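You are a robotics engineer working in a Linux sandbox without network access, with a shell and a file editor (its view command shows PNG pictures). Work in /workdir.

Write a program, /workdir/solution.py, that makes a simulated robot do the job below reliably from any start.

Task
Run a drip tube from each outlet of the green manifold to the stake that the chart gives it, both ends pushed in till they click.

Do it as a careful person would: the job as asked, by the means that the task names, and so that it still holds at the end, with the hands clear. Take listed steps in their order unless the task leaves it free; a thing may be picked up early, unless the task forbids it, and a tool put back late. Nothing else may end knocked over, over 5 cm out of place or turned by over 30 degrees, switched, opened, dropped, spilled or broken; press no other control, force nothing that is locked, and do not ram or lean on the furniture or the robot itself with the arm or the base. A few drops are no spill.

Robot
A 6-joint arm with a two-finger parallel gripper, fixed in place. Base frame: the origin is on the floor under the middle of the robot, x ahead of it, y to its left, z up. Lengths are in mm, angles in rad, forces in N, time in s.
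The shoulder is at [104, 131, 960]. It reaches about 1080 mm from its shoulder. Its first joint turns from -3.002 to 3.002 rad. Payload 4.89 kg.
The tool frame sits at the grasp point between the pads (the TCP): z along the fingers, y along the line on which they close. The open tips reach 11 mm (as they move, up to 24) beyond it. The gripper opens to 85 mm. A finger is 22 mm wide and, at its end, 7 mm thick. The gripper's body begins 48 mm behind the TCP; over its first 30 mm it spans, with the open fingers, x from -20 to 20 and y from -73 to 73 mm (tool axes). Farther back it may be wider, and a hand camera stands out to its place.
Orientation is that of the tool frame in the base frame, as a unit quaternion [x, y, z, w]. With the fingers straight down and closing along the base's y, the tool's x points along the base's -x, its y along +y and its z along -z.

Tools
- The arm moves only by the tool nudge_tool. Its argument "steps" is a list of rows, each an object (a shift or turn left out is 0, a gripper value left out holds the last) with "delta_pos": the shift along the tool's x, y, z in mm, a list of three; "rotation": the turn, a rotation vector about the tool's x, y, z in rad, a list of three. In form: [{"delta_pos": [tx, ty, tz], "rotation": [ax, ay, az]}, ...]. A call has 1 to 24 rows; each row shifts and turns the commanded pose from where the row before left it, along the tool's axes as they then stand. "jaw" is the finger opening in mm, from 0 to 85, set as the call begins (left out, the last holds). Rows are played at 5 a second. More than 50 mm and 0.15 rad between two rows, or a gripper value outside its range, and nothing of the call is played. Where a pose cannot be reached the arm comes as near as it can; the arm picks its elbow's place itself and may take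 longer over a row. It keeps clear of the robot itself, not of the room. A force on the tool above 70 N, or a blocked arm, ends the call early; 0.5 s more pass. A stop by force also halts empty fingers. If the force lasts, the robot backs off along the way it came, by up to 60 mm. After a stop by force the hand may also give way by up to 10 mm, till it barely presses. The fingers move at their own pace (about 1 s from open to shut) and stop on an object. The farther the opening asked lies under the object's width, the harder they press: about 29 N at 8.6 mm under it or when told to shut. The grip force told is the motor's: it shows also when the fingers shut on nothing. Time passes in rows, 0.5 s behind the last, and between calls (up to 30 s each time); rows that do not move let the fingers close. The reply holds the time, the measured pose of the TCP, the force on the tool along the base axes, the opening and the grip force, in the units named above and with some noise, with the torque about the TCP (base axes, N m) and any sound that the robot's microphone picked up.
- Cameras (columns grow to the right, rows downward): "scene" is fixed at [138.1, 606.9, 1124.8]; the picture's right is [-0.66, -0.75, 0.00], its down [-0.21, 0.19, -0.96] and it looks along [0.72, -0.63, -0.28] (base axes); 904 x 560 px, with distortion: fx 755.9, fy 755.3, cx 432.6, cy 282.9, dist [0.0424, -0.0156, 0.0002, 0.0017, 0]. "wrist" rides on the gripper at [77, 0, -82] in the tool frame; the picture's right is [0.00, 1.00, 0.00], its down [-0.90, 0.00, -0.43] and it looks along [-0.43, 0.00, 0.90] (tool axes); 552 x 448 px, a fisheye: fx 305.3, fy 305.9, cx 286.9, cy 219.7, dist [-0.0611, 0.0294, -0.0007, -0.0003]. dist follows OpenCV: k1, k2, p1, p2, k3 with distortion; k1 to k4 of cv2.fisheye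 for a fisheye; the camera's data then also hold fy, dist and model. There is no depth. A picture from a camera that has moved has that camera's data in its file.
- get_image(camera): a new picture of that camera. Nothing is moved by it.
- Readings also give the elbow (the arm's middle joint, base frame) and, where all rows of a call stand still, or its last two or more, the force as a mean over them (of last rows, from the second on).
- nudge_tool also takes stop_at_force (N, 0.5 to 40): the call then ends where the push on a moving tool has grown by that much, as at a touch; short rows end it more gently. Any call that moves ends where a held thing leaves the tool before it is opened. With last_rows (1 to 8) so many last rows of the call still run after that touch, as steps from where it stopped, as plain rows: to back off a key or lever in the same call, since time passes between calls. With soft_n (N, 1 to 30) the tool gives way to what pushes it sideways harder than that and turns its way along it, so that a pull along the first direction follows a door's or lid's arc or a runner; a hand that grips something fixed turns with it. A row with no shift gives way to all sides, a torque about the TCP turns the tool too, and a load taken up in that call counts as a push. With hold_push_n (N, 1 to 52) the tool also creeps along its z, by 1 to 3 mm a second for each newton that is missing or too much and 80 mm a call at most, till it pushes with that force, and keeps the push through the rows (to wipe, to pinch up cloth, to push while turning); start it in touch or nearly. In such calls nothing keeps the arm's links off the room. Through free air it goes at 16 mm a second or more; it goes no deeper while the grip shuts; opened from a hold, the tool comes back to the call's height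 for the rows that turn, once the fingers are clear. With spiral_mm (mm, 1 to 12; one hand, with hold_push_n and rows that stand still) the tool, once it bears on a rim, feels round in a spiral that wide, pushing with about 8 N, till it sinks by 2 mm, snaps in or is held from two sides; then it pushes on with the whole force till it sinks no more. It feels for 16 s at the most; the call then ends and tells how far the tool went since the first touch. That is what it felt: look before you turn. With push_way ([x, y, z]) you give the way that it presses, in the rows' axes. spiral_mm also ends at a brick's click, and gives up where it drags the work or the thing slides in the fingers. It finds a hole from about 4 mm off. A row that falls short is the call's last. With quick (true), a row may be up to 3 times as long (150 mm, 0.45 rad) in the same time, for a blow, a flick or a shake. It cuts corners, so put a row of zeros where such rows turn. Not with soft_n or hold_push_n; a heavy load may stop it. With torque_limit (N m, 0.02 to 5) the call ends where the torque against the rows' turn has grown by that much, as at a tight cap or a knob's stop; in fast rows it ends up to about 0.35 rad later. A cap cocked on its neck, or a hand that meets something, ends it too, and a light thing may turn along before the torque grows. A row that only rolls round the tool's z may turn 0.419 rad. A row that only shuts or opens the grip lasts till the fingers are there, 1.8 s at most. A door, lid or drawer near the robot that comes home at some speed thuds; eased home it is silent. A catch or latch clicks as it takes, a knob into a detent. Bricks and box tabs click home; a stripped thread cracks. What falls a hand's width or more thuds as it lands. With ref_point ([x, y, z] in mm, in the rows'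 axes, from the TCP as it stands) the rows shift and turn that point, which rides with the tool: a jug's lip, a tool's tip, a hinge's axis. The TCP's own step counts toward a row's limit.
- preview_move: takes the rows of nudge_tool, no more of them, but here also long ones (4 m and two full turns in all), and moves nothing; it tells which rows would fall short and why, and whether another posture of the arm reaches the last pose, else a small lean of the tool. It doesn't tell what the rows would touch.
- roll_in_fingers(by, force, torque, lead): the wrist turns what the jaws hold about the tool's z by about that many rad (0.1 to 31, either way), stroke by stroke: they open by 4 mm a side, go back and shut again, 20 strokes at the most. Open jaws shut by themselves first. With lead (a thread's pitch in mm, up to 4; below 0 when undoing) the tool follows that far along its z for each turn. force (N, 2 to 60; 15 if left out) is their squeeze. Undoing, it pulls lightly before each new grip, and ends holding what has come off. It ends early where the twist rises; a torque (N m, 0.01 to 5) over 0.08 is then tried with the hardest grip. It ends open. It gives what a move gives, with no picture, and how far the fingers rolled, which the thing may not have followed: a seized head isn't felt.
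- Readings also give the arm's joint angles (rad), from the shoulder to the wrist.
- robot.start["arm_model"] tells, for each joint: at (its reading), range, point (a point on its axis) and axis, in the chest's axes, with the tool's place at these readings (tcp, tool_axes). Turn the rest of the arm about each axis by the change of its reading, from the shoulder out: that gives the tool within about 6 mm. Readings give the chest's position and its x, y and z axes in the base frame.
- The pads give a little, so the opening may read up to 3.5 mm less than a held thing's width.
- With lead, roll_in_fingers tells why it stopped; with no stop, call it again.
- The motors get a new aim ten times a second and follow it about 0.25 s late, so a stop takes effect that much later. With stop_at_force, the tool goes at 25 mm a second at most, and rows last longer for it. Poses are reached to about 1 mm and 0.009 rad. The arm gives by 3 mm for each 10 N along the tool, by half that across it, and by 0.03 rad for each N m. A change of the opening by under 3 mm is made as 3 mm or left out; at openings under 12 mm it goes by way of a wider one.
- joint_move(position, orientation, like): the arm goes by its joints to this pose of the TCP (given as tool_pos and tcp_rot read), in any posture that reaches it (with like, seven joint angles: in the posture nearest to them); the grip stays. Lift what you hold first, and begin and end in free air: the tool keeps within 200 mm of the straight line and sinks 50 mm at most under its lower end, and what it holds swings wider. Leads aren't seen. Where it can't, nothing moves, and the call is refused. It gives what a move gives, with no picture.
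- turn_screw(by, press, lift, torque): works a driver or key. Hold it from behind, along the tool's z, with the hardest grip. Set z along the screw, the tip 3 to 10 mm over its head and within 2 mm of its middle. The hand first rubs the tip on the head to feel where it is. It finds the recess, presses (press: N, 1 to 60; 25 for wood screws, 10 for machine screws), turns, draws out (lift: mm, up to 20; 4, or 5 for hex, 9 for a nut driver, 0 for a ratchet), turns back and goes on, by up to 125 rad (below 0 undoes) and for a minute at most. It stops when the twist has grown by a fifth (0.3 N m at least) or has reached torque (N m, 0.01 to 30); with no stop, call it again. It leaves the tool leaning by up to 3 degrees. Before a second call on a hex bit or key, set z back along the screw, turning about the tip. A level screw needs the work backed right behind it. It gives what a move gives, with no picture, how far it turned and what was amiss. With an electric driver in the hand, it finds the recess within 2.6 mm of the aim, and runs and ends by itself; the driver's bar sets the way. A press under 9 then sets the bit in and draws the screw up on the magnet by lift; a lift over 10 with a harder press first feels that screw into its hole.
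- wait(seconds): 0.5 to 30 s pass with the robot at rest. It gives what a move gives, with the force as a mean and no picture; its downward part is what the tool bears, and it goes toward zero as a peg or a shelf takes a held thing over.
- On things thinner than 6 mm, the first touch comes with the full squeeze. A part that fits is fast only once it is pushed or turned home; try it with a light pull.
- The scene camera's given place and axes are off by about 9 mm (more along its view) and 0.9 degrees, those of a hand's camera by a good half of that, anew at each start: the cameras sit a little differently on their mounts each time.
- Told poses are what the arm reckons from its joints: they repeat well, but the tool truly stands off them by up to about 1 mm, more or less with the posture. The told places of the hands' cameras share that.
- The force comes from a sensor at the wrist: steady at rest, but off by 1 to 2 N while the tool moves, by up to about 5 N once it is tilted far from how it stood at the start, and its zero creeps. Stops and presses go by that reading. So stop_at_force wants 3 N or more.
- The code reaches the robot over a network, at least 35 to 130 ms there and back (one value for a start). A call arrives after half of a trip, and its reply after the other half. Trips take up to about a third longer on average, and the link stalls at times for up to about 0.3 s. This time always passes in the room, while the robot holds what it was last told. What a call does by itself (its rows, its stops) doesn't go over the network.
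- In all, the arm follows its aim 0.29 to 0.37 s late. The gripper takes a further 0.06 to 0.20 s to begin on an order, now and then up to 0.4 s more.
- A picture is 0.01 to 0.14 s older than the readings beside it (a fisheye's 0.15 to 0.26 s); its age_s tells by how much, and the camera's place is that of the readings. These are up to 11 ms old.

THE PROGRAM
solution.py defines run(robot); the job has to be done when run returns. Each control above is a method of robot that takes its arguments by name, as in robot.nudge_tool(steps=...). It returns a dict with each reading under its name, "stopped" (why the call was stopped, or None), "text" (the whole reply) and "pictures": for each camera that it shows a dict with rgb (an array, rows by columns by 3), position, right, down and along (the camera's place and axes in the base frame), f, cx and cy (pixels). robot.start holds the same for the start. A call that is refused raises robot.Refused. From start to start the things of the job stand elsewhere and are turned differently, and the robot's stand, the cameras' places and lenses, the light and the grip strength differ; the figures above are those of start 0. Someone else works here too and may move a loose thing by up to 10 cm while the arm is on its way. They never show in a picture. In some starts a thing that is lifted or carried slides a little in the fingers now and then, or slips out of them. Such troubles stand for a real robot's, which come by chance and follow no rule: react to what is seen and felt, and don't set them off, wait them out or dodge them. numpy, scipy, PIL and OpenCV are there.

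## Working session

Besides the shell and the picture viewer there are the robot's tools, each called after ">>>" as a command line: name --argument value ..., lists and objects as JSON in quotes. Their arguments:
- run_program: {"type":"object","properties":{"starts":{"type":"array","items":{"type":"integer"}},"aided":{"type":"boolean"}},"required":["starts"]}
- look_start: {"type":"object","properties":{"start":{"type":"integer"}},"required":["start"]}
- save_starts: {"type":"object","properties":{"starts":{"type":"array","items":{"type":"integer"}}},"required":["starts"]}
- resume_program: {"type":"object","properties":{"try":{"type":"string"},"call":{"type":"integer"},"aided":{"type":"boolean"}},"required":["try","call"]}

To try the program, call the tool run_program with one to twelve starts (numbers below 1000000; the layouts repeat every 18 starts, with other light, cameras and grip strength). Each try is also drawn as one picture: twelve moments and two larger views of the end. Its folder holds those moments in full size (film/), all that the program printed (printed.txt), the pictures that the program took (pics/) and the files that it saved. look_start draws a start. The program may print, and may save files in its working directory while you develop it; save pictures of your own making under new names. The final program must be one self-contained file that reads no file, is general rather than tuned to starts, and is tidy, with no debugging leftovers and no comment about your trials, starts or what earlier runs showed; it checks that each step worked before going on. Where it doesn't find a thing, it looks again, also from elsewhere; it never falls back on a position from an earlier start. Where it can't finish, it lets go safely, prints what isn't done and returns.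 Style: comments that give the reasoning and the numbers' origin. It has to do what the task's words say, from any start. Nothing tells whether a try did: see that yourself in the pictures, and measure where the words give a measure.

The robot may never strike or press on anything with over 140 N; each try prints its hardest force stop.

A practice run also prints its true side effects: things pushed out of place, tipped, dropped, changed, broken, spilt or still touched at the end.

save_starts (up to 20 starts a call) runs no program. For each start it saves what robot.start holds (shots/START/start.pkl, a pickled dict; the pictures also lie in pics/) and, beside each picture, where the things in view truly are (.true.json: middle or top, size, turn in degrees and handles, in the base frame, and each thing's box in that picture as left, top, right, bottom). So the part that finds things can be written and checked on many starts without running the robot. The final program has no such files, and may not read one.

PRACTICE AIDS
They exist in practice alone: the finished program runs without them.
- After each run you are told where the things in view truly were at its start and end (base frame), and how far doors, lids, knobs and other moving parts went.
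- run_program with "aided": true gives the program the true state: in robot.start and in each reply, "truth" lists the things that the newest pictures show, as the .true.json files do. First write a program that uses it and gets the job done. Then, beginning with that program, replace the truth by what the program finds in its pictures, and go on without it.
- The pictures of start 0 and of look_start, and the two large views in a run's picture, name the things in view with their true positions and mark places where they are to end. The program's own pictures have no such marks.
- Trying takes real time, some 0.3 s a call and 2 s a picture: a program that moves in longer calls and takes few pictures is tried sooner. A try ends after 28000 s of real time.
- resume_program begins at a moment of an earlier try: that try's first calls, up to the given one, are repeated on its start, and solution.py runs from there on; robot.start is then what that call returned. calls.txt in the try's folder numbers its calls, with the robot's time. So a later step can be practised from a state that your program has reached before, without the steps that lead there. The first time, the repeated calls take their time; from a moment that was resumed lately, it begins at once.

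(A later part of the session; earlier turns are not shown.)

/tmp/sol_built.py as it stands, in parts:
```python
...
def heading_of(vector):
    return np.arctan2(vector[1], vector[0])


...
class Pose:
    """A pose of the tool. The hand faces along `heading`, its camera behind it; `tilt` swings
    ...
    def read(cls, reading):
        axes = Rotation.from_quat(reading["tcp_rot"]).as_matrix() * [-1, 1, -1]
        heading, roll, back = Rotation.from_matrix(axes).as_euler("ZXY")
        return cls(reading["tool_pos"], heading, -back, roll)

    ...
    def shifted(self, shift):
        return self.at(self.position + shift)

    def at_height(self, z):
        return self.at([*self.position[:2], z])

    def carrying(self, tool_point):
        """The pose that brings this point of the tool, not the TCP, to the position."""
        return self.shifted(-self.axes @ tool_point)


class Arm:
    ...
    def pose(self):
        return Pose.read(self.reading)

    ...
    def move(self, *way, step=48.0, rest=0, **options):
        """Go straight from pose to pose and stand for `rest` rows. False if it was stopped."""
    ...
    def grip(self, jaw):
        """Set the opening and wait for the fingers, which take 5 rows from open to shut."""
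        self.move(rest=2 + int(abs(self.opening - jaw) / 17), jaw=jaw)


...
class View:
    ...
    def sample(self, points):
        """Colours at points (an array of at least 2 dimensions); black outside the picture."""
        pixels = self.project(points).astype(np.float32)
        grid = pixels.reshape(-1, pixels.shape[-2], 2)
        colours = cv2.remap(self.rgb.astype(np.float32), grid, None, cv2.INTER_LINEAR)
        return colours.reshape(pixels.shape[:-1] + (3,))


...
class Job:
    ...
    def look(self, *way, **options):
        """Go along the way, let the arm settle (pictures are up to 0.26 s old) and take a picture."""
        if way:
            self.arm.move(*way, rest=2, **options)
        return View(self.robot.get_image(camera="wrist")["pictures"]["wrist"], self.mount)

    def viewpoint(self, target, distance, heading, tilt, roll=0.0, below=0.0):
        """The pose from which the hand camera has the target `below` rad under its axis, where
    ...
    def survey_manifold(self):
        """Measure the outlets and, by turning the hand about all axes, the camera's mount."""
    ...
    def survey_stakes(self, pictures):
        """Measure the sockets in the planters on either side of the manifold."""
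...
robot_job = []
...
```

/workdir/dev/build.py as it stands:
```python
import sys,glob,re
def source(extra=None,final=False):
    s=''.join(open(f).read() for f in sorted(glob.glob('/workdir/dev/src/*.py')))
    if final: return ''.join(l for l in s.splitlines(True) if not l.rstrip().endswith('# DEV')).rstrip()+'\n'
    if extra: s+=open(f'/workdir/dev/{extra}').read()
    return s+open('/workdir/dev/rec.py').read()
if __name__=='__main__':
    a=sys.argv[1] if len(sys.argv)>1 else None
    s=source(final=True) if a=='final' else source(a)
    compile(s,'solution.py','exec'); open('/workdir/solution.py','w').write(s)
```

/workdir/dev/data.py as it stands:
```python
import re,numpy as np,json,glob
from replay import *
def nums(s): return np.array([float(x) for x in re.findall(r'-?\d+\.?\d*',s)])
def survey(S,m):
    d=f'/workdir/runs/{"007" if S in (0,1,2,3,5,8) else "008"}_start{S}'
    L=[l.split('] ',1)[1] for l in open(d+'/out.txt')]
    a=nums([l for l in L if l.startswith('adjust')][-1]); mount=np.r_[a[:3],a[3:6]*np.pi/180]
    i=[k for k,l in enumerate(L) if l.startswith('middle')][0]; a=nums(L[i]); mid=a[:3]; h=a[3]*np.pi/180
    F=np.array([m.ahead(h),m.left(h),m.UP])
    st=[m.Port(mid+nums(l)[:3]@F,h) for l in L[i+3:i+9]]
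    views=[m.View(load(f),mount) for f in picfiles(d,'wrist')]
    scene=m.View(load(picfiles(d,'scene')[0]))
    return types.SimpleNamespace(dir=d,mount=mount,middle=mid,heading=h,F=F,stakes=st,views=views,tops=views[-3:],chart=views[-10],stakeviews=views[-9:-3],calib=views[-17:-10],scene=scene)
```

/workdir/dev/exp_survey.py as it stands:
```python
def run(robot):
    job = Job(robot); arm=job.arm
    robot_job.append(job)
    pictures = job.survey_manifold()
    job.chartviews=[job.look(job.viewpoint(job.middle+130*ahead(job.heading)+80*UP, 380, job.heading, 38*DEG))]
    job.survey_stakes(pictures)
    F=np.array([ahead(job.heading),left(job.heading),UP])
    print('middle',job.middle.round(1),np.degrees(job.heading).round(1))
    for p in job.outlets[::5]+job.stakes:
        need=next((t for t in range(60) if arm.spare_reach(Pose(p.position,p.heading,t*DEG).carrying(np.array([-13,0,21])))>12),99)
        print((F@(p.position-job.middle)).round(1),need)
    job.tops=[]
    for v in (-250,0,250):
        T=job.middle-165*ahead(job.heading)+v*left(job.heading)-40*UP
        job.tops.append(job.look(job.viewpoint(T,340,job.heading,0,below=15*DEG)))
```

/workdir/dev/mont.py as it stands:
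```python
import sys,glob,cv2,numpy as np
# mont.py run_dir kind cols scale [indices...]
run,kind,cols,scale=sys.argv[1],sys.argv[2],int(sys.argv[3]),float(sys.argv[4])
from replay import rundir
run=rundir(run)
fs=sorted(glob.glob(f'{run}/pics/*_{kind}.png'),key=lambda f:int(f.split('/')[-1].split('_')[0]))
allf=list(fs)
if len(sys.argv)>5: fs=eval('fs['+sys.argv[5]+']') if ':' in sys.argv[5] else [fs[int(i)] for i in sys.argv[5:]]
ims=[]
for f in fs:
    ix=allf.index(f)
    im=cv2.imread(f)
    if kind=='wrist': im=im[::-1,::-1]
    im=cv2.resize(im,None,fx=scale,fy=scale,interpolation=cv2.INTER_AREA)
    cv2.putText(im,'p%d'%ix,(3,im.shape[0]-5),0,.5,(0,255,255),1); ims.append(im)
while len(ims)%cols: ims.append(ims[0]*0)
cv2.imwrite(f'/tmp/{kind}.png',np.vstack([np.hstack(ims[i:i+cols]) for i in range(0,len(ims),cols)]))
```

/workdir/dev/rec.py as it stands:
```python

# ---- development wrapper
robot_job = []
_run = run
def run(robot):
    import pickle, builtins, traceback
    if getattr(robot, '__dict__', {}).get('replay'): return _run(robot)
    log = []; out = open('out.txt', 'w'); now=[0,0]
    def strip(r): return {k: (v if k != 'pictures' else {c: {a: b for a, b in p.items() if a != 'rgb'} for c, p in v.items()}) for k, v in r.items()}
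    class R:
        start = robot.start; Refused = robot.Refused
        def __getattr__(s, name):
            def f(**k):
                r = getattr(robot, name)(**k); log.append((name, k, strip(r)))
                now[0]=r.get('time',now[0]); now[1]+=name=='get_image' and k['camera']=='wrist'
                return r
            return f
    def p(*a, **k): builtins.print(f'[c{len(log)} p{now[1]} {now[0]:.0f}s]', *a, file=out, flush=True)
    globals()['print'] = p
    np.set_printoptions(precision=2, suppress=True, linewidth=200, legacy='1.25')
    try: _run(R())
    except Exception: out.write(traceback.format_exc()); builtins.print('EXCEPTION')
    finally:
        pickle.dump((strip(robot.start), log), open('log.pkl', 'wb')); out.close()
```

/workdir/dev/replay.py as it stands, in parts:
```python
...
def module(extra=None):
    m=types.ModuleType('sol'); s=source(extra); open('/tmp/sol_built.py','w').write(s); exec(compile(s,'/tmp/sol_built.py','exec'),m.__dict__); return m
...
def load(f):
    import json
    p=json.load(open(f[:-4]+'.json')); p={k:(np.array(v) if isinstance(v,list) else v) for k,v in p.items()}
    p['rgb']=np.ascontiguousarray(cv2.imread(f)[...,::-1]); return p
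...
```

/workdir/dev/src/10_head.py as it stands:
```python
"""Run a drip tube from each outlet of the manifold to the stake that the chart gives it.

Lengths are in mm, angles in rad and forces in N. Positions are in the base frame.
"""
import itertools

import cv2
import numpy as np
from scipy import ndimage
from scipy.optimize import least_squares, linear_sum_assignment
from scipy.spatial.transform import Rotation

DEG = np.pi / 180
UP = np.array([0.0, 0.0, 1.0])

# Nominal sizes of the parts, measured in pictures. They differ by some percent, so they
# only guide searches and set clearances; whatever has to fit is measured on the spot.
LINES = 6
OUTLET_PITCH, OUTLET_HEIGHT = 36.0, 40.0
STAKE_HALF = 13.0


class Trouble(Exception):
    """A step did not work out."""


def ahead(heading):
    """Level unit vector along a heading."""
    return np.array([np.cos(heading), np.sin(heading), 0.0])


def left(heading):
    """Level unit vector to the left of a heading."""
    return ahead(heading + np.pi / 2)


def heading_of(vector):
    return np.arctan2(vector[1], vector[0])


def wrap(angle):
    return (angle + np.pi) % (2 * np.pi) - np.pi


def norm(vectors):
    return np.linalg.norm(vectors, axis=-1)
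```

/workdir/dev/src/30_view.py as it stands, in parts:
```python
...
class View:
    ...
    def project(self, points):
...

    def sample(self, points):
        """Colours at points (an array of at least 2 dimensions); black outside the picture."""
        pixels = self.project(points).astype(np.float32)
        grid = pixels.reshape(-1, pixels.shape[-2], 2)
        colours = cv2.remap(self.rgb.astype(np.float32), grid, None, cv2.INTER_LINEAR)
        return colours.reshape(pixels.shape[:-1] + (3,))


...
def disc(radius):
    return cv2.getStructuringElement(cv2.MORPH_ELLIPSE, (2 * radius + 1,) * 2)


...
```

View /tmp/o.png

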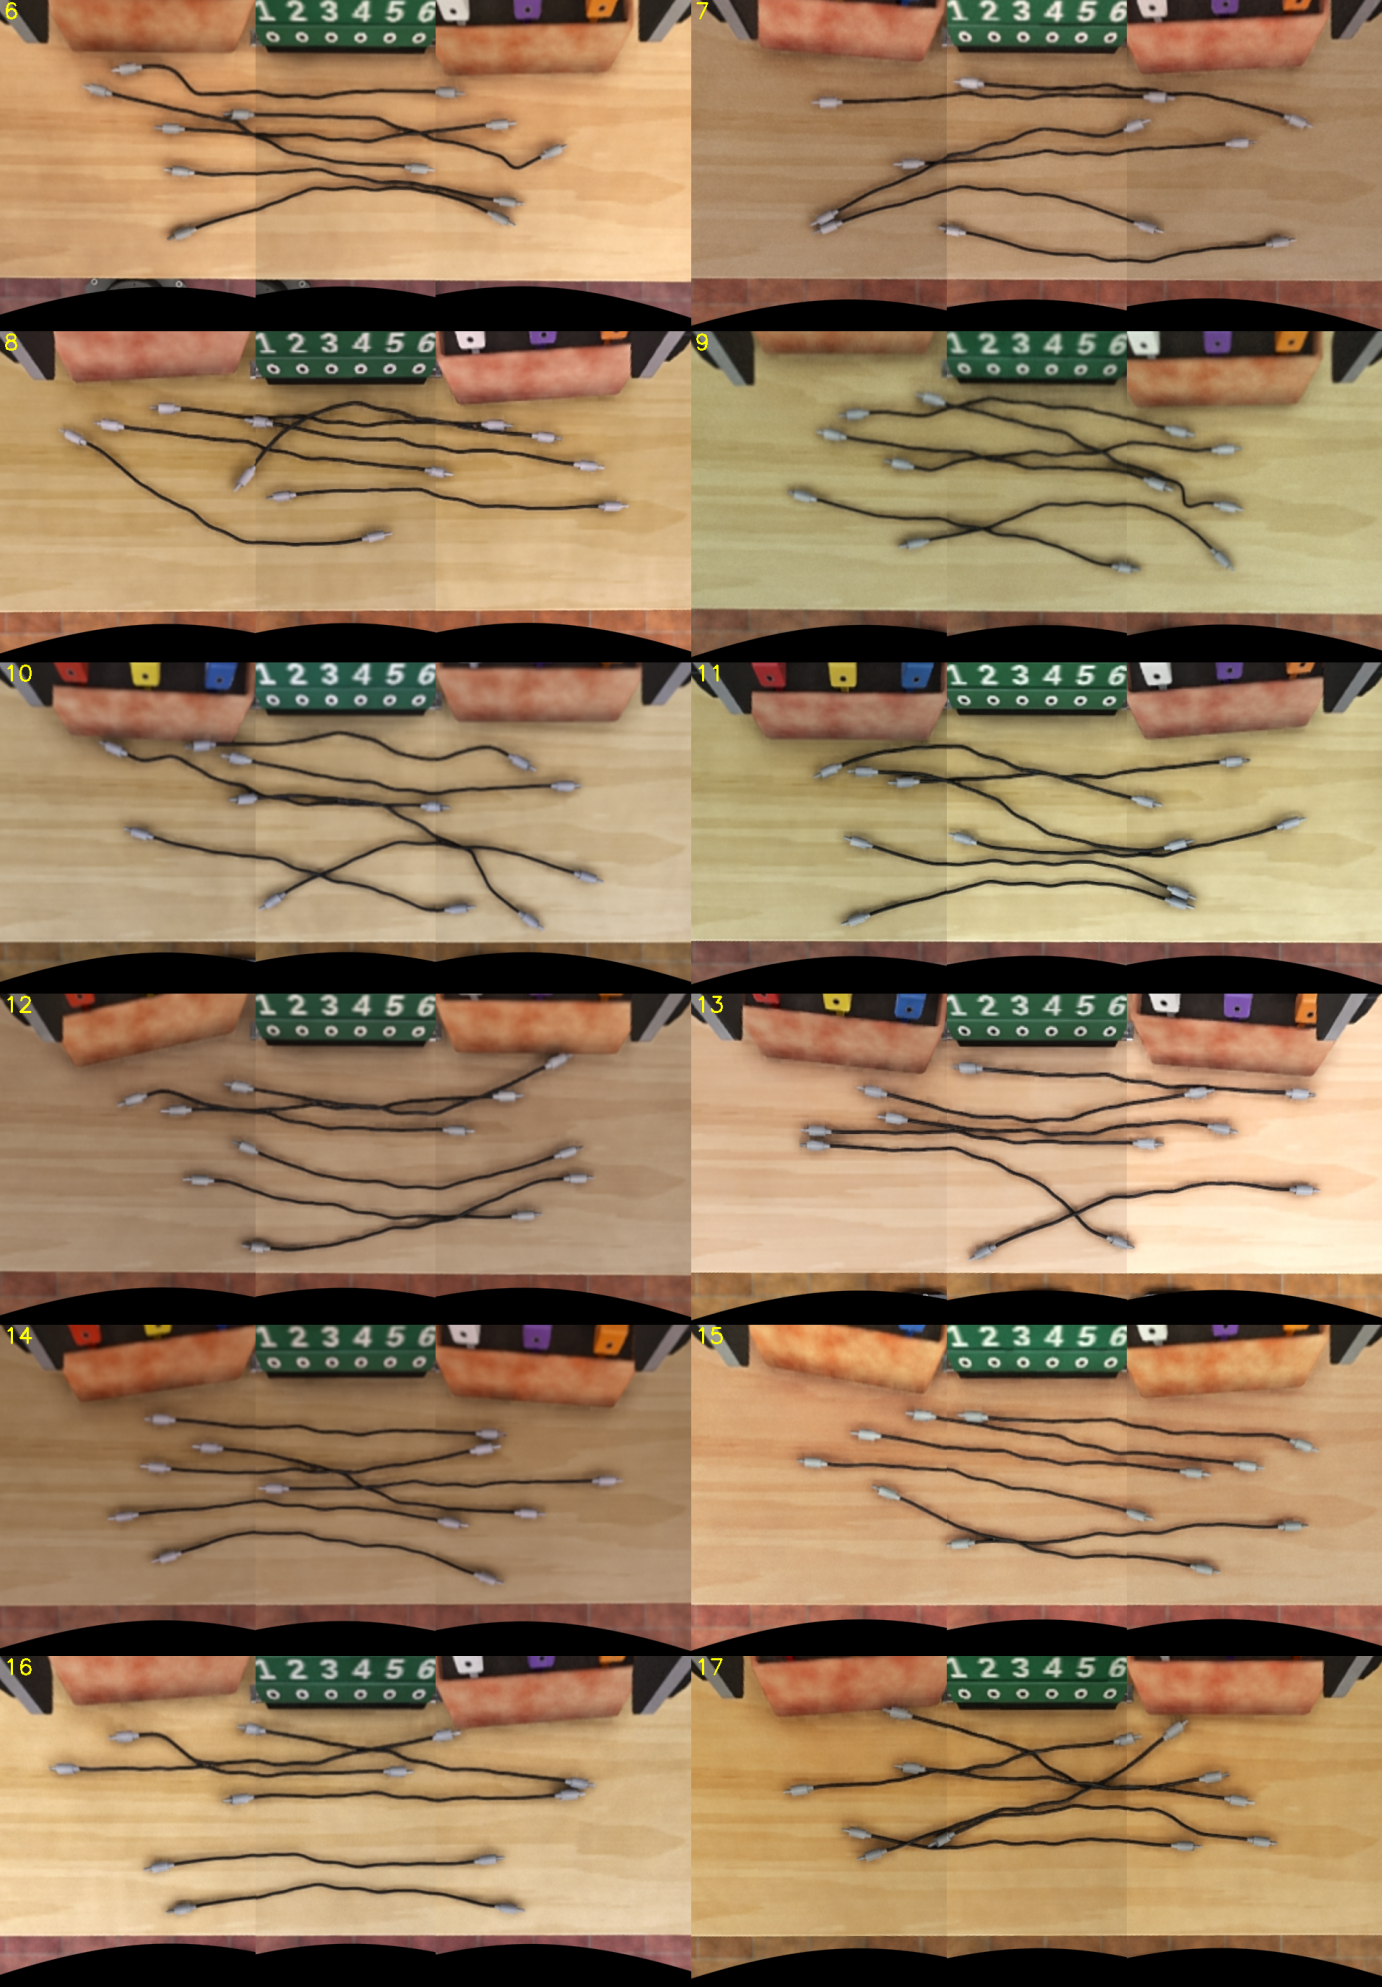

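```bash
cd /workdir/dev; cat > /tmp/feat.py <<'EOF'
import sys; sys.path.insert(0,'/workdir/dev')
from data import *
m=module('exp_survey.py')
ims=[]
for S in map(int,sys.argv[1:]):
    s=survey(S,m)
    u,v=np.mgrid[0:-340:-1.0,420:60:-1.0]
    P=s.middle+u[...,None]*s.F[0]+v[...,None]*s.F[1]+(-40+6.5)*m.UP
    c=s.tops[2].sample(P); w=np.median(c.reshape(-1,3),0)
    k=w[2]/w[0]
    g=(c[...,2]-k*c[...,0])
    top=np.percentile(g,99.5); cc=c[g>top].mean(0)
    print(S,w,cc,top,np.percentile(c.max(2),0.7))
    g=g/top
    ims.append(np.vstack([c[...,::-1],np.repeat(np.clip(g*200+40,0,255)[...,None],3,2)]).astype(np.uint8))
cv2.imwrite('/tmp/o.png',np.hstack(ims[:5]))
EOF
python3 /tmp/feat.py 13 0 7 9 5 1 2 3 4 6 8 10 11 12 14 15 16 17; cat ../shots/0/pics/000_scene.true.json | head -c 900
```

```text
13 [214.02 174.91 139.42] [172.03 173.82 180.46] 64.67782 0.0
0 [230.31 183.61 139.86] [209.22 214.98 205.22] 73.644135 0.0
7 [160.94 125.67  90.32] [172.13 162.23 164.27] 63.71317 34.427933
9 [173.57 160.46 110.99] [154.69 164.03 162.96] 60.33781 0.0
5 [191.03 176.37 129.31] [197.22 205.87 231.1 ] 90.727196 0.0
1 [138.67 120.81  71.46] [153.15 160.95 154.58] 70.18242 0.0
2 [201.45 160.92 117.94] [162.11 163.49 158.45] 58.641552 0.0
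3 [197.59 175.77 111.84] [175.17 179.8  183.75] 79.303375 0.0
4 [172.52 135.55 102.23] [163.64 158.97 181.98] 78.62887 0.0
6 [207.39 157.82 109.01] [175.47 169.32 165.49] 67.90668 0.0
8 [190.99 156.56 104.21] [193.61 183.24 192.57] 82.464645 0.0
10 [174.94 149.29 111.86] [158.94 159.53 174.55] 67.92248 0.0
11 [174.98 159.49 110.  ] [157.41 166.94 171.79] 68.42399 0.0
12 [153.   122.65  94.47] [157.64 153.54 156.77] 55.76128 0.0
14 [145.96 112.25  78.39] [157.85 145.08 152.44] 63.051765 0.0
15 [209.63 162.5  115.94] [193.02 198.41 193.18] 80.97981 0.0
16 [217.18 181.9  130.95] [174.96 175.2  184.7 ] 73.96856 0.0
17 [191.73 149.53  88.65] [149.21 149.03 144.95] 69.99123 0.0
{"time_s": 0.0, "things": [{"name": "drip tube", "centre": [715.0, -48.0, 739.0], "corners": [[726.0, 164.0, 743.0], [726.0, 164.0, 743.0], [698.0, -259.0, 743.0], [698.0, -259.0, 743.0]], "top_z": 743.0, "box": [390, 331, 644, 417]}, {"name": "tube connector", "centre": [726.0, 183.0, 743.0], "size": [13.0, 13.0, 42.0], "yaw": 9.0, "tilt": 90, "foot_top_z": [736.0, 749.0], "box": [356, 411, 391, 429]}, {"name": "tube connector", "centre": [700.0, -278.0, 743.0], "size": [13.0, 13.0, 42.0], "yaw": -180.0, "tilt": 90, "foot_top_z": [736.0, 749.0], "box": [641, 323, 659, 335]}, {"name": "drip tube", "centre": [694.0, 64.0, 739.0], "corners": [[711.0, 273.0, 743.0], [711.0, 273.0, 743.0], [647.0, -142.0, 743.0], [647.0, -142.0, 743.0]], "top_z": 743.0, "box": [310, 363, 623, 456]}, {"name": "tube connector", "centre": [706.0, 291.0, 743.0], "size": [13.0, 13.0, 42.0], "yaw": -167.0, "tilt":
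```

View /tmp/o.png

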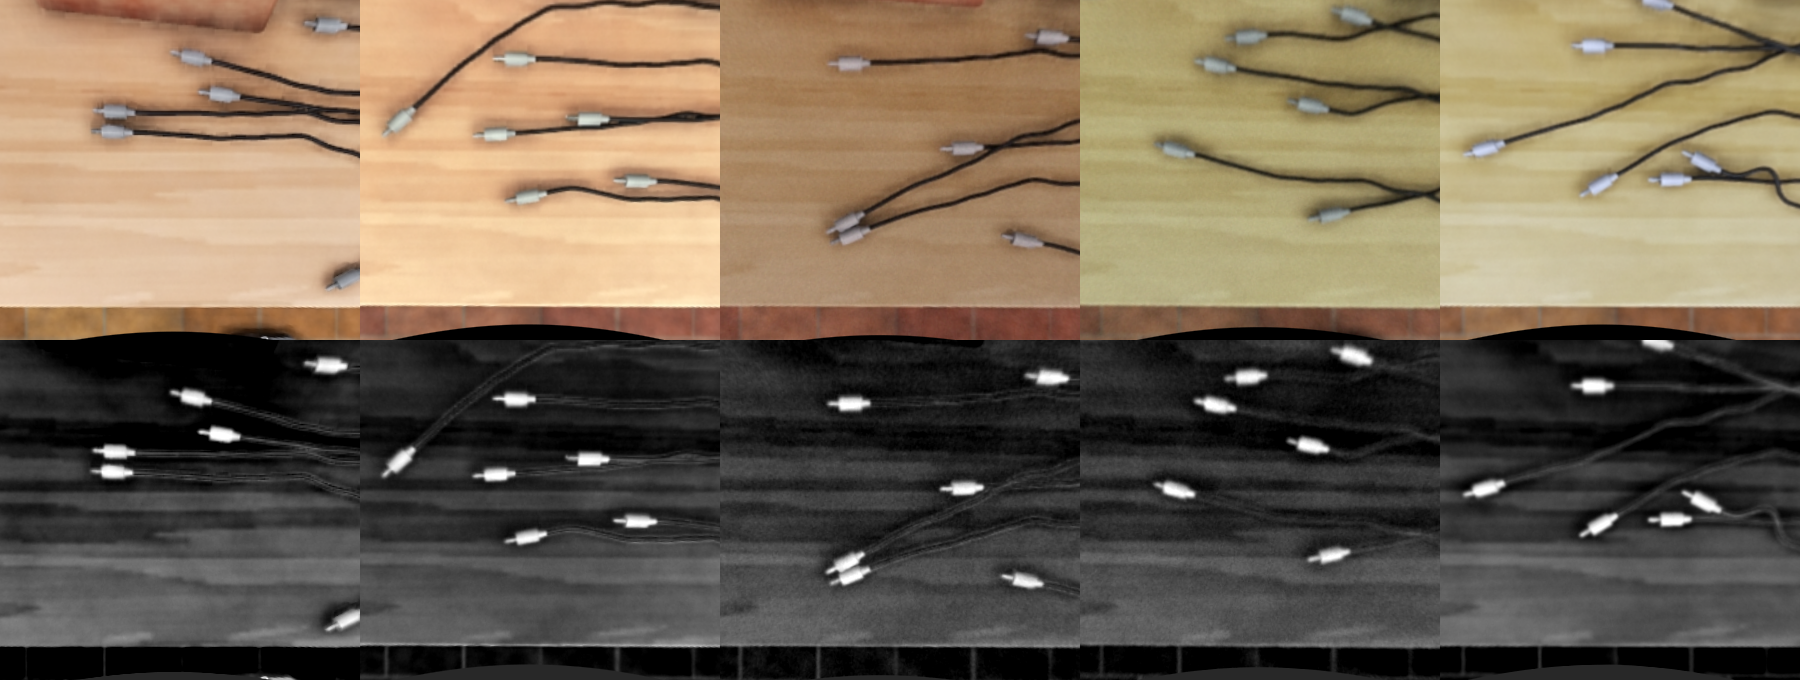

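```bash
cd /workdir/dev; python3 - <<'EOF'
s=open('src/30_view.py').read()
s=s.replace('''    def sample(self, points):
        """Colours at points (an array of at least 2 dimensions); black outside the picture."""
        pixels = self.project(points).astype(np.float32)
        grid = pixels.reshape(-1, pixels.shape[-2], 2)
        colours = cv2.remap(self.rgb.astype(np.float32), grid, None, cv2.INTER_LINEAR)
        return colours.reshape(pixels.shape[:-1] + (3,))
''','''    def sample(self, points, layer=None):
        """Colours, or values of a layer of the picture, at an array of points; 0 outside it."""
        layer = self.rgb if layer is None else layer
        pixels = self.project(points).astype(np.float32)
        grid = pixels.reshape(-1, pixels.shape[-2], 2)
        values = cv2.remap(np.asarray(layer, np.float32), grid, None, cv2.INTER_LINEAR)
        return values.reshape(pixels.shape[:-1] + layer.shape[2:])
''')
open('src/30_view.py','w').write(s)
s=open('src/10_head.py').read()
s=s.replace('''STAKE_HALF = 13.0
''','''STAKE_HALF = 13.0
# A connector along its axis, from the middle of its body: collar, body and barb.
COLLAR_END, BODY_HALF, BARB_TIP = -19.0, 11.0, 23.0
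COLLAR_RADIUS, BODY_RADIUS, BARB_RADIUS, TUBE_RADIUS = 3.7, 6.5, 2.3, 2.5
''')
open('src/10_head.py','w').write(s)
EOF
cat > src/40_connector.py <<'EOF'
# ---------------------------------------------------------------------------- connectors

class BenchView(View):
    """A picture of the bench with two layers: `grey`, about 1 on connectors, and `dark`,
    about 1 on tubes. Both are 0 on the wood, whose colour is taken at the given points."""

    def __init__(self, picture, mount, bench_points):
        super().__init__(picture, mount)
        colours = self.sample(bench_points).reshape(-1, 3)
        wood = np.median(colours[colours[:, 0] > 1.1 * colours[:, 2] + 10], 0)
        red, _, blue = np.moveaxis(self.rgb.astype(np.float32), -1, 0)
        # Blue in excess of the wood's share stays 0 in shadows; grey has some 0.4 of the wood's red.
        self.grey = (blue - red * wood[2] / wood[0]) / (0.4 * wood[0])
        self.dark = np.clip((0.55 - self.rgb.max(2) / wood[0]) / 0.25, 0, 1)


class Connector:
    """The middle of a connector's body, and the heading and rise of its barb."""

    def __init__(self, position, heading, pitch=0.0):
        self.position, self.heading, self.pitch = np.array(position, float), heading, pitch
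        self.axis = np.cos(pitch) * ahead(heading) + np.sin(pitch) * UP

    def point(self, along):
        return self.position + np.multiply.outer(along, self.axis)

    def outline(self, eye, rays):
        """How far inside the connector's silhouette each ray passes (below 0: outside)."""
        side = np.cross(rays, self.axis)
        sine, cosine = norm(side), rays @ self.axis
        offset = self.position - eye
        aside = np.abs(side @ offset) / sine
        along = (cosine * (rays @ offset) - offset @ self.axis) / sine ** 2
        parts = []
        for back, front, radius in ((COLLAR_END, 0, COLLAR_RADIUS), (-BODY_HALF, BODY_HALF, BODY_RADIUS),
                                    (0, BARB_TIP, BARB_RADIUS)):
            bulge = np.abs(cosine) * np.sqrt(np.maximum(radius ** 2 - aside ** 2, 0))
            parts.append(np.minimum(radius - aside, np.minimum(along - back, front - along) * sine + bulge))
        return np.max(parts, 0)


def fit_connector(views, guess, lying):
    """Fit the silhouette to the views' grey layers. `lying` holds height and pitch at the
    guess. Returns the connector and the worst view's correlation."""
    patches = []
    for view in views:
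        middle = view.project(guess.position)
        size = 34 * view.focal[0] / norm(guess.position - view.position)
        columns, rows = (np.arange(max(0, int(m - size)), min(limit, int(m + size)))
                         for m, limit in zip(middle, view.grey.shape[::-1]))
        if min(len(columns), len(rows)) < size:
            continue
        rays = view.rays(np.stack(np.meshgrid(columns, rows), -1))
        near = guess.outline(view.position, rays) > -9
        patches.append((view.position, rays[near], view.grey[np.ix_(rows, columns)][near], 34 / size))
    if not patches:
        return guess, 0.0

    def placed(x):
        x = np.r_[x, 0, 0]
        return Connector(guess.position + x[[0, 1, 3]], guess.heading + x[2] / 20, guess.pitch + x[4] / 20)

    def errors(x, blur):
        misses = []
        for eye, rays, grey, pixel in patches:
            model = np.tanh(placed(x).outline(eye, rays) / max(blur, 1.2 * pixel))
            model, grey = model - model.mean(), grey - grey.mean()
            misses.append(model / (norm(model) + 1e-6) - grey / (norm(grey) + 1e-6))
        return misses

    x = np.zeros(3 if lying else 5)
    for blur in (3.0, 0.0):
        x = least_squares(lambda x: np.concatenate(errors(x, blur)), x, method="lm", ftol=1e-4, max_nfev=120).x
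    return placed(x), min(1 - miss @ miss / 2 for miss in errors(x, 0.0))


def spot_connectors(view, points):
    """Connectors in a view, supposed to lie level at the grid of points (1 mm apart)."""
    grey = view.sample(points, view.grey)
    blob = cv2.GaussianBlur(grey, (0, 0), 3.5) - cv2.GaussianBlur(grey, (0, 0), 12)
    along, aside = np.mgrid[-30:27:1.5, -10.5:11:1.5]
    depth = Connector([0, 0, 0], 0).outline(np.array([0, 0, 1e4]), np.stack([along / 1e4, aside / 1e4, -np.ones_like(along)], -1))
    shape = np.tanh(depth) * (depth > -5)
    shape -= (depth > -5) * shape[depth > -5].mean()
    stub = (along < COLLAR_END - 2) & (np.abs(aside) < 2)
    found = []
    for peak in np.argwhere((blob > 0.17) & (blob == cv2.dilate(blob, disc(5)))):
        centre = points[tuple(peak)]
        headings = np.arange(0, 360, 10) * DEG
        turned = np.array([centre + along[..., None] * ahead(h) + aside[..., None] * left(h) for h in headings])
        greys = view.sample(turned, view.grey)[:, depth > -5]
        match = greys @ shape[depth > -5] / norm(greys - greys.mean(1)[:, None]) / norm(shape.ravel())
        heading = headings[match.argmax()]
        fits = [fit_connector([view], Connector(centre, h), True) for h in (heading, heading + np.pi)]
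        def merit(fit):
            return fit[1] + 0.05 * view.sample(fit[0].point(COLLAR_END - np.arange(2, 10)), view.dark).mean()
        best = max(fits, key=merit)
        found.append((*best, abs(merit(fits[0]) - merit(fits[1])), blob[tuple(peak)]))
    return found


EOF
cat > /tmp/t1.py <<'EOF'
import sys,time; sys.path.insert(0,'/workdir/dev')
from data import *
m=module('exp_survey.py')
for S in map(int,sys.argv[1:]):
    s=survey(S,m)
    T=[t for f in glob.glob(f'/workdir/shots/{S}/pics/*.true.json') for t in json.load(open(f))['things']]
    C=np.array([t['centre'] for t in T if t['name']=='tube connector'])
    t0=time.time(); out=[]
    u,v=np.mgrid[-10:-320:-1.0,450:-450:-1.0]
    P=s.middle+u[...,None]*s.F[0]+v[...,None]*s.F[1]+(-40+6.5)*m.UP
    V=[m.BenchView(t.picture,s.mount,P[::10,::10]) for t in s.tops]
    for k,sl in ((2,slice(0,450)),(0,slice(450,900))):
        for c,q,d,b in m.spot_connectors(V[k],P[:,sl]):
            c3,q3=m.fit_connector([V[k],V[1]],c,False)
            e=C-c.point(2.0); j=m.norm(e).argmin()
            print(S,(s.F@(c.position-s.middle))[:2].round(),round(np.degrees(m.wrap(c.heading-s.heading))),'q %.2f d %.3f b %.2f'%(q,d,b),'| q3 %.2f dz %.1f pitch %.1f'%(q3,c3.position[2]-c.position[2],np.degrees(c3.pitch)),(e[j].round(1),(C[j]-c3.point(2.)).round(1)) if m.norm(e[j])<8 else '')
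    print(time.time()-t0)
EOF
python3 /tmp/t1.py 0 7 17
```

```text
0 [-59. 264.] 88 q 0.96 d 0.086 b 0.53 | q3 0.96 dz 1.4 pitch -8.8 
0 [-121.  381.] 132 q 0.97 d 0.084 b 0.50 | q3 0.95 dz 2.3 pitch -4.6 (array([0.5, 0.4, 0.5]), array([ 1.5,  1. , -1.7]))
0 [-119.  191.] 88 q 0.94 d 0.083 b 0.54 | q3 0.93 dz 1.8 pitch -13.1 (array([1.3, 0.6, 0.5]), array([ 1.9,  0.4, -0.9]))
0 [-134.  284.] 93 q 0.96 d 0.083 b 0.53 | q3 0.96 dz 1.7 pitch -11.5 (array([1.2, 0.6, 0.5]), array([ 1.6,  0.7, -0.8]))
0 [-181.  143.] 88 q 0.96 d 0.081 b 0.47 | q3 0.96 dz 0.6 pitch -13.5 (array([0.7, 1.3, 0.5]), array([0.7, 0.7, 0.3]))
0 [-197.  253.] 102 q 0.95 d 0.087 b 0.46 | q3 0.94 dz 1.7 pitch -10.5 (array([1. , 0.5, 0.5]), array([ 1.2,  0.5, -0.9]))
0 [-300.  108.] -87 q 0.50 d 0.005 b 0.18 | q3 0.44 dz 10.1 pitch 1.0 
0 [-300.   89.] -87 q 0.54 d 0.006 b 0.20 | q3 0.47 dz 4.5 pitch 4.9 
0 [-25. -35.] -106 q 0.97 d 0.046 b 0.45 | q3 0.97 dz 0.7 pitch 5.0 (array([ 0.7, -0.8,  0.5]), array([ 1.1, -0.4, -0.4]))
0 [ -61. -194.] -90 q 0.97 d 0.082 b 0.49 | q3 0.96 dz 0.8 pitch -13.5 
0 [ -86. -264.] -94 q 0.96 d 0.084 b 0.52 | q3 0.96 dz 1.1 pitch -10.3 (array([0.6, 0. , 0.5]), array([ 1.1,  0.1, -0.3]))
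0 [-117. -172.] -98 q 0.95 d 0.081 b 0.48 | q3 0.95 dz 1.2 pitch -10.8 (array([ 0.5, -0.1,  0.5]), array([ 1. ,  0.5, -0.3]))
0 [-225. -312.] -87 q 0.90 d 0.050 b 0.40 | q3 0.88 dz 1.4 pitch -11.7 (array([1.8, 0.8, 0.5]), array([ 1.9,  0.7, -0.5]))
0 [-277. -192.] -105 q 0.86 d 0.043 b 0.36 | q3 0.84 dz 2.1 pitch -7.8 (array([ 2. , -0.6,  0.5]), array([ 1.8,  0.1, -1.4]))
0.7961347103118896
7 [-37.  91.] 85 q 0.96 d 0.069 b 0.65 | q3 0.96 dz 1.6 pitch 10.0 (array([0.5, 0.7, 0.1]), array([ 1.5,  0. , -1.8]))
7 [-63. 290.] 90 q 0.97 d 0.072 b 0.69 | q3 0.95 dz 2.5 pitch -9.5 
7 [-148.  177.] 92 q 0.97 d 0.090 b 0.61 | q3 0.97 dz 0.7 pitch -11.1 (array([0.6, 0.3, 0.1]), array([ 0.7, -0.2, -0.3]))
7 [-222.  293.] 117 q 0.66 d 0.075 b 0.47 | q3 0.58 dz -0.9 pitch -20.8 (array([ 1.1, -0.4,  0.1]), array([ 1.5, -0.8,  1.7]))
7 [-235.  289.] 110 q 0.67 d 0.073 b 0.44 | q3 0.61 dz 2.4 pitch -17.7 (array([ 0.6, -0.5,  0.1]), array([ 0.4, -0.3, -1.7]))
7 [-240.  116.] 78 q 0.95 d 0.062 b 0.52 | q3 0.93 dz 1.9 pitch 12.7 (array([1.3, 0.1, 0.1]), array([ 1.3, -0.5, -2.3]))
7 [-300.  131.] 91 q 0.47 d 0.015 b 0.18 | q3 0.39 dz 1.6 pitch 0.9 
7 [-300.   75.] 93 q 0.52 d 0.007 b 0.18 | q3 0.48 dz 1.6 pitch -7.6 
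7 [-300.   24.] 91 q 0.52 d 0.005 b 0.17 | q3 0.51 dz 16.7 pitch -13.4 
7 [-300.   93.] -90 q 0.54 d 0.007 b 0.19 | q3 0.50 dz 16.1 pitch 6.6 
7 [-300.   14.] 96 q 0.55 d 0.000 b 0.17 | q3 0.50 dz 16.2 pitch -16.1 
7 [ -56. -168.] -92 q 0.98 d 0.086 b 0.64 | q3 0.98 dz 1.4 pitch -12.1 
7 [ -89. -360.] -110 q 0.96 d 0.069 b 0.61 | q3 0.94 dz 0.9 pitch -10.0 (array([ 0.7, -0.2,  0.1]), array([ 1.1, -0.3, -0.5]))
7 [ -95. -136.] -70 q 0.98 d 0.084 b 0.67 | q3 0.96 dz 1.4 pitch -4.3 (array([ 0.7, -0.1,  0.1]), array([ 1.1,  0.5, -1.2]))
7 [-119. -281.] -86 q 0.95 d 0.077 b 0.66 | q3 0.94 dz 1.1 pitch -10.0 (array([1. , 0.4, 0.1]), array([ 1.4,  0.3, -0.6]))
7 [-235. -154.] -107 q 0.95 d 0.074 b 0.51 | q3 0.94 dz 1.2 pitch -10.9 (array([ 1.4, -1. ,  0.1]), array([ 1.4, -0.5, -0.7]))
7 [-257. -337.] -81 q 0.89 d 0.062 b 0.47 | q3 0.89 dz 1.7 pitch -11.0 (array([1. , 1.4, 0.1]), array([ 1. ,  0.9, -1.2]))
1.2906882762908936
17 [-77. 175.] 83 q 0.95 d 0.088 b 0.65 | q3 0.95 dz 1.5 pitch -11.2 
17 [-107.  329.] 99 q 0.95 d 0.084 b 0.71 | q3 0.95 dz 1.8 pitch -11.3 (array([1.3, 1.3, 0. ]), array([ 1.7,  1.6, -1.4]))
17 [-166.  249.] 78 q 0.96 d 0.087 b 0.67 | q3 0.94 dz 1.5 pitch -10.5 (array([0.9, 1.3, 0. ]), array([ 1.1,  1.1, -1.2]))
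17 [-175.  131.] 115 q 0.92 d 0.048 b 0.51 | q3 0.92 dz 0.4 pitch -1.7 (array([0.7, 1.3, 0. ]), array([ 0.8,  1. , -0.4]))
17 [-175.  131.] 115 q 0.91 d 0.047 b 0.52 | q3 0.92 dz 0.4 pitch -1.7 (array([0.7, 1.3, 0. ]), array([ 0.8,  1. , -0.4]))
17 [-196.  228.] 107 q 0.95 d 0.094 b 0.54 | q3 0.94 dz 2.6 pitch -12.9 (array([1. , 1.6, 0. ]), array([ 1.3,  1.5, -2.1]))
17 [-301.   23.] -88 q 0.54 d 0.012 b 0.17 | q3 0.52 dz 15.8 pitch 13.2 
17 [ -25. -191.] -52 q 0.96 d 0.080 b 0.58 | q3 0.95 dz 1.5 pitch -8.6 (array([0.4, 2. , 0. ]), array([ 1.3,  2.2, -1.2]))
17 [ -37. -123.] -80 q 0.96 d 0.084 b 0.64 | q3 0.96 dz 1.2 pitch -11.5 (array([0.7, 0.9, 0. ]), array([ 1.3,  1.5, -0.8]))
17 [ -89. -244.] -80 q 0.96 d 0.071 b 0.67 | q3 0.96 dz 1.8 pitch -10.3 (array([0.6, 0.7, 0. ]), array([ 1.4,  0.9, -1.4]))
17 [ -89. -244.] -80 q 0.96 d 0.071 b 0.67 | q3 0.96 dz 1.8 pitch -10.3 (array([0.6, 0.7, 0. ]), array([ 1.4,  0.9, -1.4]))
17 [-122. -279.] -99 q 0.96 d 0.085 b 0.65 | q3 0.93 dz 0.7 pitch -10.3 
17 [-178. -311.] -98 q 0.94 d 0.072 b 0.59 | q3 0.93 dz 1.3 pitch -12.4 (array([1.6, 0.7, 0. ]), array([ 1.9,  0.5, -0.9]))
17 [-185. -206.] -92 q 0.93 d 0.090 b 0.58 | q3 0.93 dz 1.2 pitch -9.6 (array([1.6, 0.4, 0. ]), array([ 1.9,  0.6, -0.9]))
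0.8502254486083984
```

```bash
cd /workdir/dev; cat > exp_plug.py <<'EOF'
def run(robot):
    job = Job(robot); arm=job.arm
    robot_job.append(job)
    pictures = job.survey_manifold()
    job.survey_stakes(pictures)
    for grp in (job.stakes[:3],job.stakes[3:]):
        for s in grp: s.heading=heading_of(grp[0].position-grp[-1].position)-np.pi/2
    F=np.array([ahead(job.heading),left(job.heading),UP])
    u,v=np.mgrid[-10:-295:-1.0,520:-520:-1.0]
    P=job.middle+u[...,None]*F[0]+v[...,None]*F[1]+(-40+6.5)*UP
    def bv(view): return BenchView(view.picture,job.mount,P[::10,::10])
    def W(u,v,z=6.5): return job.middle+u*F[0]+v*F[1]+(z-40)*UP
    def top(v):
        view=bv(job.look(job.viewpoint(W(-165,v,0),340,job.heading,0,below=15*DEG)))
        cs=[c for c,q,d,b in spot_connectors(view,P) if q>0.8]
        print([(F@(c.position-job.middle))[:2].round() for c in cs])
        return cs
    def take(c,tilt):
        def gp(c,h): # front corner 2 mm behind the body's front, rear corner h above bench
            p=Pose(c.point(BODY_HALF-2.0),c.heading,tilt).at_height(job.bench+h+22*np.sin(tilt))
            return p.carrying([-11,0,23.4])
        vs=[]
        for side in (1,-1):
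            vs.append(bv(job.look(job.viewpoint(c.position,230,c.heading,0,0,below=15*DEG).shifted(side*60*left(c.heading)),jaw=24)))
        c3,q3=fit_connector(vs,c,False); c,q=fit_connector(vs,c,True)
        print('fit',c.position,q,c3.position,c3.pitch/DEG,q3)
        arm.move(gp(c,110),gp(c,25)); job.look(gp(c,8))
        ok=arm.move(gp(c,-4),step=1.0,stop_at_force=4)
        print('touch',ok,(arm.pose.position+arm.pose.axes@[11,0,23.4])[2]-job.bench,arm.force)
        arm.move(arm.aim.shifted(1.5*UP),rest=1); print((arm.pose.position+arm.pose.axes@[11,0,23.4])[2]-job.bench,arm.force)
        arm.grip(0); print('grip',arm.opening,arm.reading['grip_force'],arm.force)
        p=arm.pose; tip=(c.point(BARB_TIP)-p.position)@p.axes; print('tip',tip); tip[1]=0
        job.look()
        job.look(arm.aim.shifted(40*UP))
        return tip
    def plug(port,tip,tilt):
        def pp(d): return Pose(port.position+d*ahead(port.heading),port.heading,tilt).carrying(tip)
        z=pp(0).position[2]+20
        job.look(arm.aim.at_height(z),pp(-50).at_height(z),pp(-30),pp(-5))
        for d in np.arange(-2,22,2.0):
            arm.move(pp(d),rest=2)
            e=arm.pose.position+arm.pose.axes@tip-port.position
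            G=np.array([ahead(port.heading),left(port.heading),UP])
            print(d,G@e,G@arm.force,arm.opening,arm.reading['stopped'],{k:v for k,v in arm.reading.items() if 'sound' in k or 'hear' in k}, 'click' in arm.reading['text'])
            if 'click' in arm.reading['text']: print(arm.reading['text'])
            if (G@arm.force)[0]<-25: break
        job.look()
        arm.grip(24); job.look()
        job.look(arm.aim.shifted(50*UP-5*ahead(port.heading)))
        robot.get_image(camera='scene')
    cs=top(-250)
    c=min(cs,key=lambda c:norm(c.position-W(-61,-194)))
    tip=take(c,6*DEG); plug(job.outlets[3],tip,6*DEG)
    cs=top(300)
    c=max(cs,key=lambda c:c.position@F[1])
    tip=take(c,6*DEG); plug(job.stakes[2],tip,6*DEG)
    top(150)
EOF
python3 build.py exp_plug.py
```

```text
(no output)
```

>>> run_program --starts '[0]'

```text
start 0: the program ran to its end; ended at 120 s after 100 calls; force stops 2, the hardest at 86 N; side effects: none; picture: runs/009_start0/film.png
truly, at the start (base frame, mm): drip tube middle [715.0, -48.0, 739.0]; tube connector middle [726.0, 183.0, 743.0], turned 9.0 degrees; tube connector middle [700.0, -278.0, 743.0], turned -180.0 degrees; drip tube middle [694.0, 64.0, 739.0]; tube connector middle [706.0, 291.0, 743.0], turned -167.0 degrees; tube connector middle [643.0, -161.0, 743.0], turned -13.0 degrees; drip tube middle [807.0, 2.0, 743.0]; tube connector middle [787.0, 232.0, 743.0], turned -166.0 degrees; tube connector middle [836.0, -226.0, 743.0], turned -2.0 degrees; drip tube middle [880.0, 228.0, 739.0]; tube connector middle [776.0, 421.0, 743.0], turned -145.0 degrees; tube connector middle [888.0, 5.0, 743.0], turned -9.0 degrees; drip tube middle [794.0, 95.0, 739.0]; tube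 connector middle [768.0, 325.0, 743.0], turned 19.0 degrees; tube connector middle [801.0, -135.0, 743.0], turned 131.0 degrees; drip tube middle [849.0, 76.0, 739.0]
truly, at the end (base frame, mm): drip tube middle [715.0, -48.0, 739.0]; tube connector middle [726.0, 183.0, 743.0], turned 9.0 degrees; tube connector middle [700.0, -278.0, 743.0], turned -180.0 degrees; drip tube middle [694.0, 64.0, 739.0]; tube connector middle [706.0, 291.0, 743.0], turned -167.0 degrees; tube connector middle [643.0, -161.0, 743.0], turned -13.0 degrees; drip tube middle [807.0, 2.0, 743.0]; tube connector middle [787.0, 232.0, 743.0], turned -166.0 degrees; tube connector middle [836.0, -226.0, 743.0], turned -2.0 degrees; drip tube middle [845.0, 116.0, 771.0]; tube connector middle [925.0, 234.0, 838.0], turned 75.0 degrees; tube connector middle [920.0, -76.0, 743.0], turned -153.0 degrees; drip tube middle [794.0, 95.0, 739.0]; tube connector middle [768.0, 325.0, 743.0], turned 19.0 degrees; tube connector middle [801.0, -135.0, 743.0], turned 131.0 degrees; drip tube middle [849.0, 76.0, 739.0]
```

```bash
cd /workdir/dev; tail -n +4 ../runs/009_start0/out.txt | cut -c1-400; python3 mont.py 9 wrist 5 0.7 15:
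```

```text
[c28 p14 35s] adjust [-1.54 -0.34 -0.14] [-0.21 -0.6   0.22] [8, 4, 6, 8, 8, 3, 7, 4, 5, 3, 4, 3, 4] 0.78 0.2
[c30 p15 38s] [array([-25., -34.]), array([ -62., -194.]), array([ -86., -264.]), array([-117., -172.]), array([-181.,  149.]), array([-225., -312.]), array([-277., -191.])]
[c34 p17 44s] fit [ 857.18 -152.65  742.8 ] 0.9134002376037211 [ 857.17 -152.54  743.44] -0.4358102515375103 0.914375522774351
[c38 p18 48s] touch False 37.08080383106437 [-1.6  0.5  0.6]
[c39 p18 49s] 37.88080383106444 [ 0.  -0.2 -0.2]
[c40 p18 51s] grip 0.0 23.7 [ 0.12 -0.18 -0.13]
[c40 p18 51s] tip [-20.29  -2.59  58.23]
[c46 p21 58s] -2.0 [-1.66  0.05 -0.18] [-0.39 -0.09 -0.08] 0.0 None {} False
[c47 p21 59s] 0.0 [ 0.62 -0.63 -0.08] [-0.56 -0.24  0.14] 0.0 None {} False
[c48 p21 60s] 2.0 [ 2.02 -0.78  0.12] [-0.65 -0.14 -0.36] 0.0 None {} False
[c49 p21 62s] 4.0 [4.56 0.32 0.12] [-0.75 -0.23 -0.17] 0.0 None {} False
[c50 p21 63s] 6.0 [ 5.85  0.17 -0.08] [-0.69  0.21 -0.52] 0.0 None {} False
[c51 p21 64s] 8.0 [ 8.13 -0.51  0.12] [-0.71  0.04 -0.08] 0.0 None {} False
[c52 p21 65s] 10.0 [ 9.44 -0.26  0.12] [-0.56 -0.27 -0.17] 0.0 None {} False
[c53 p21 66s] 12.0 [11.96  0.25 -0.68] [-0.64 -0.3   0.19] 0.0 None {} False
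[c54 p21 68s] 14.0 [14.24 -0.44 -0.88] [-0.73 -0.65 -0.02] 0.0 None {} False
[c55 p21 69s] 16.0 [16.04 -0.4  -0.08] [-0.58 -0.49 -0.31] 0.0 None {} False
[c56 p21 70s] 18.0 [17.43 -0.55 -0.08] [-0.74 -0.53  0.1 ] 0.0 None {} False
[c57 p21 72s] 20.0 [17.18 -0.6  -0.24] [-8.71 -1.09  1.51] 0.0 None {} False
[c65 p25 78s] [array([  5., 363.]), array([  6., 253.]), array([-26., -37.]), array([-59., 264.]), array([ -62., -198.]), array([-121.,  381.]), array([-118., -176.]), array([-119.,  191.]), array([-134.,  284.]), array([-181.,  143.]), array([-197.,  253.]), array([-197.,  253.])]
[c69 p27 84s] fit [776.61 419.64 742.8 ] 0.9311785960503721 [776.69 419.56 743.48] -0.8485022494709094 0.9326800750565695
[c73 p28 90s] touch False 0.2492266976682913 [-0.3  0.   1.4]
[c74 p28 91s] 1.2582524317195976 [-0.8 -0.5  0.6]
[c75 p28 93s] grip 12.8 29.0 [-0.69 -0.51  0.62]
[c75 p28 93s] tip [-25.41  -0.13  21.96]
[c81 p31 101s] -2.0 [-2.36  0.02 -1.11] [-0.78 -0.46 -0.37] 12.8 None {} False
[c82 p31 102s] 0.0 [-0.57  0.27 -0.61] [-0.62 -0.6  -0.19] 12.8 None {} False
[c83 p31 103s] 2.0 [ 1.75  0.07 -0.41] [-0.92 -0.44 -0.38] 12.8 None {} False
[c84 p31 104s] 4.0 [ 3.38 -0.19  0.19] [-2.12 -1.97  0.55] 12.8 None {} False
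[c85 p31 106s] 6.0 [ 5.08 -0.15  0.39] [-3.94 -1.26  0.4 ] 12.8 None {} False
[c86 p31 107s] 8.0 [ 7.06 -0.28  0.13] [-4.29 -2.64  0.78] 12.8 None {} False
[c87 p31 108s] 10.0 [ 8.27 -0.38  0.23] [-7.03 -2.79  2.05] 12.8 None {} False
[c88 p31 110s] 12.0 [ 9.19 -0.24  0.03] [-9.93 -1.84  1.03] 12.8 None {} False
[c89 p31 111s] 14.0 [11.92 -0.01  0.08] [-9.92 -2.54  1.85] 12.8 None {'heard': 'snap'} False
[c90 p31 112s] 16.0 [12.9  -0.23  0.23] [-9.54 -2.33  1.75] 12.8 None {} False
[c91 p31 113s] 18.0 [14.76 -0.56 -0.28] [-12.37  -3.49   1.36] 12.8 None {} False
[c92 p31 114s] 20.0 [16.73 -1.29 -0.08] [-11.94  -4.21   1.55] 12.8 None {} False
[c100 p35 120s] [array([  3., 213.]), array([  5., 101.]), array([-59., 265.]), array([ -62., -196.]), array([ -86., -269.]), array([-118., -175.]), array([-119.,  191.]), array([-134.,  285.]), array([-181.,  144.]), array([-197.,  253.]), array([-226., -322.]), array([-279., -198.])]
```

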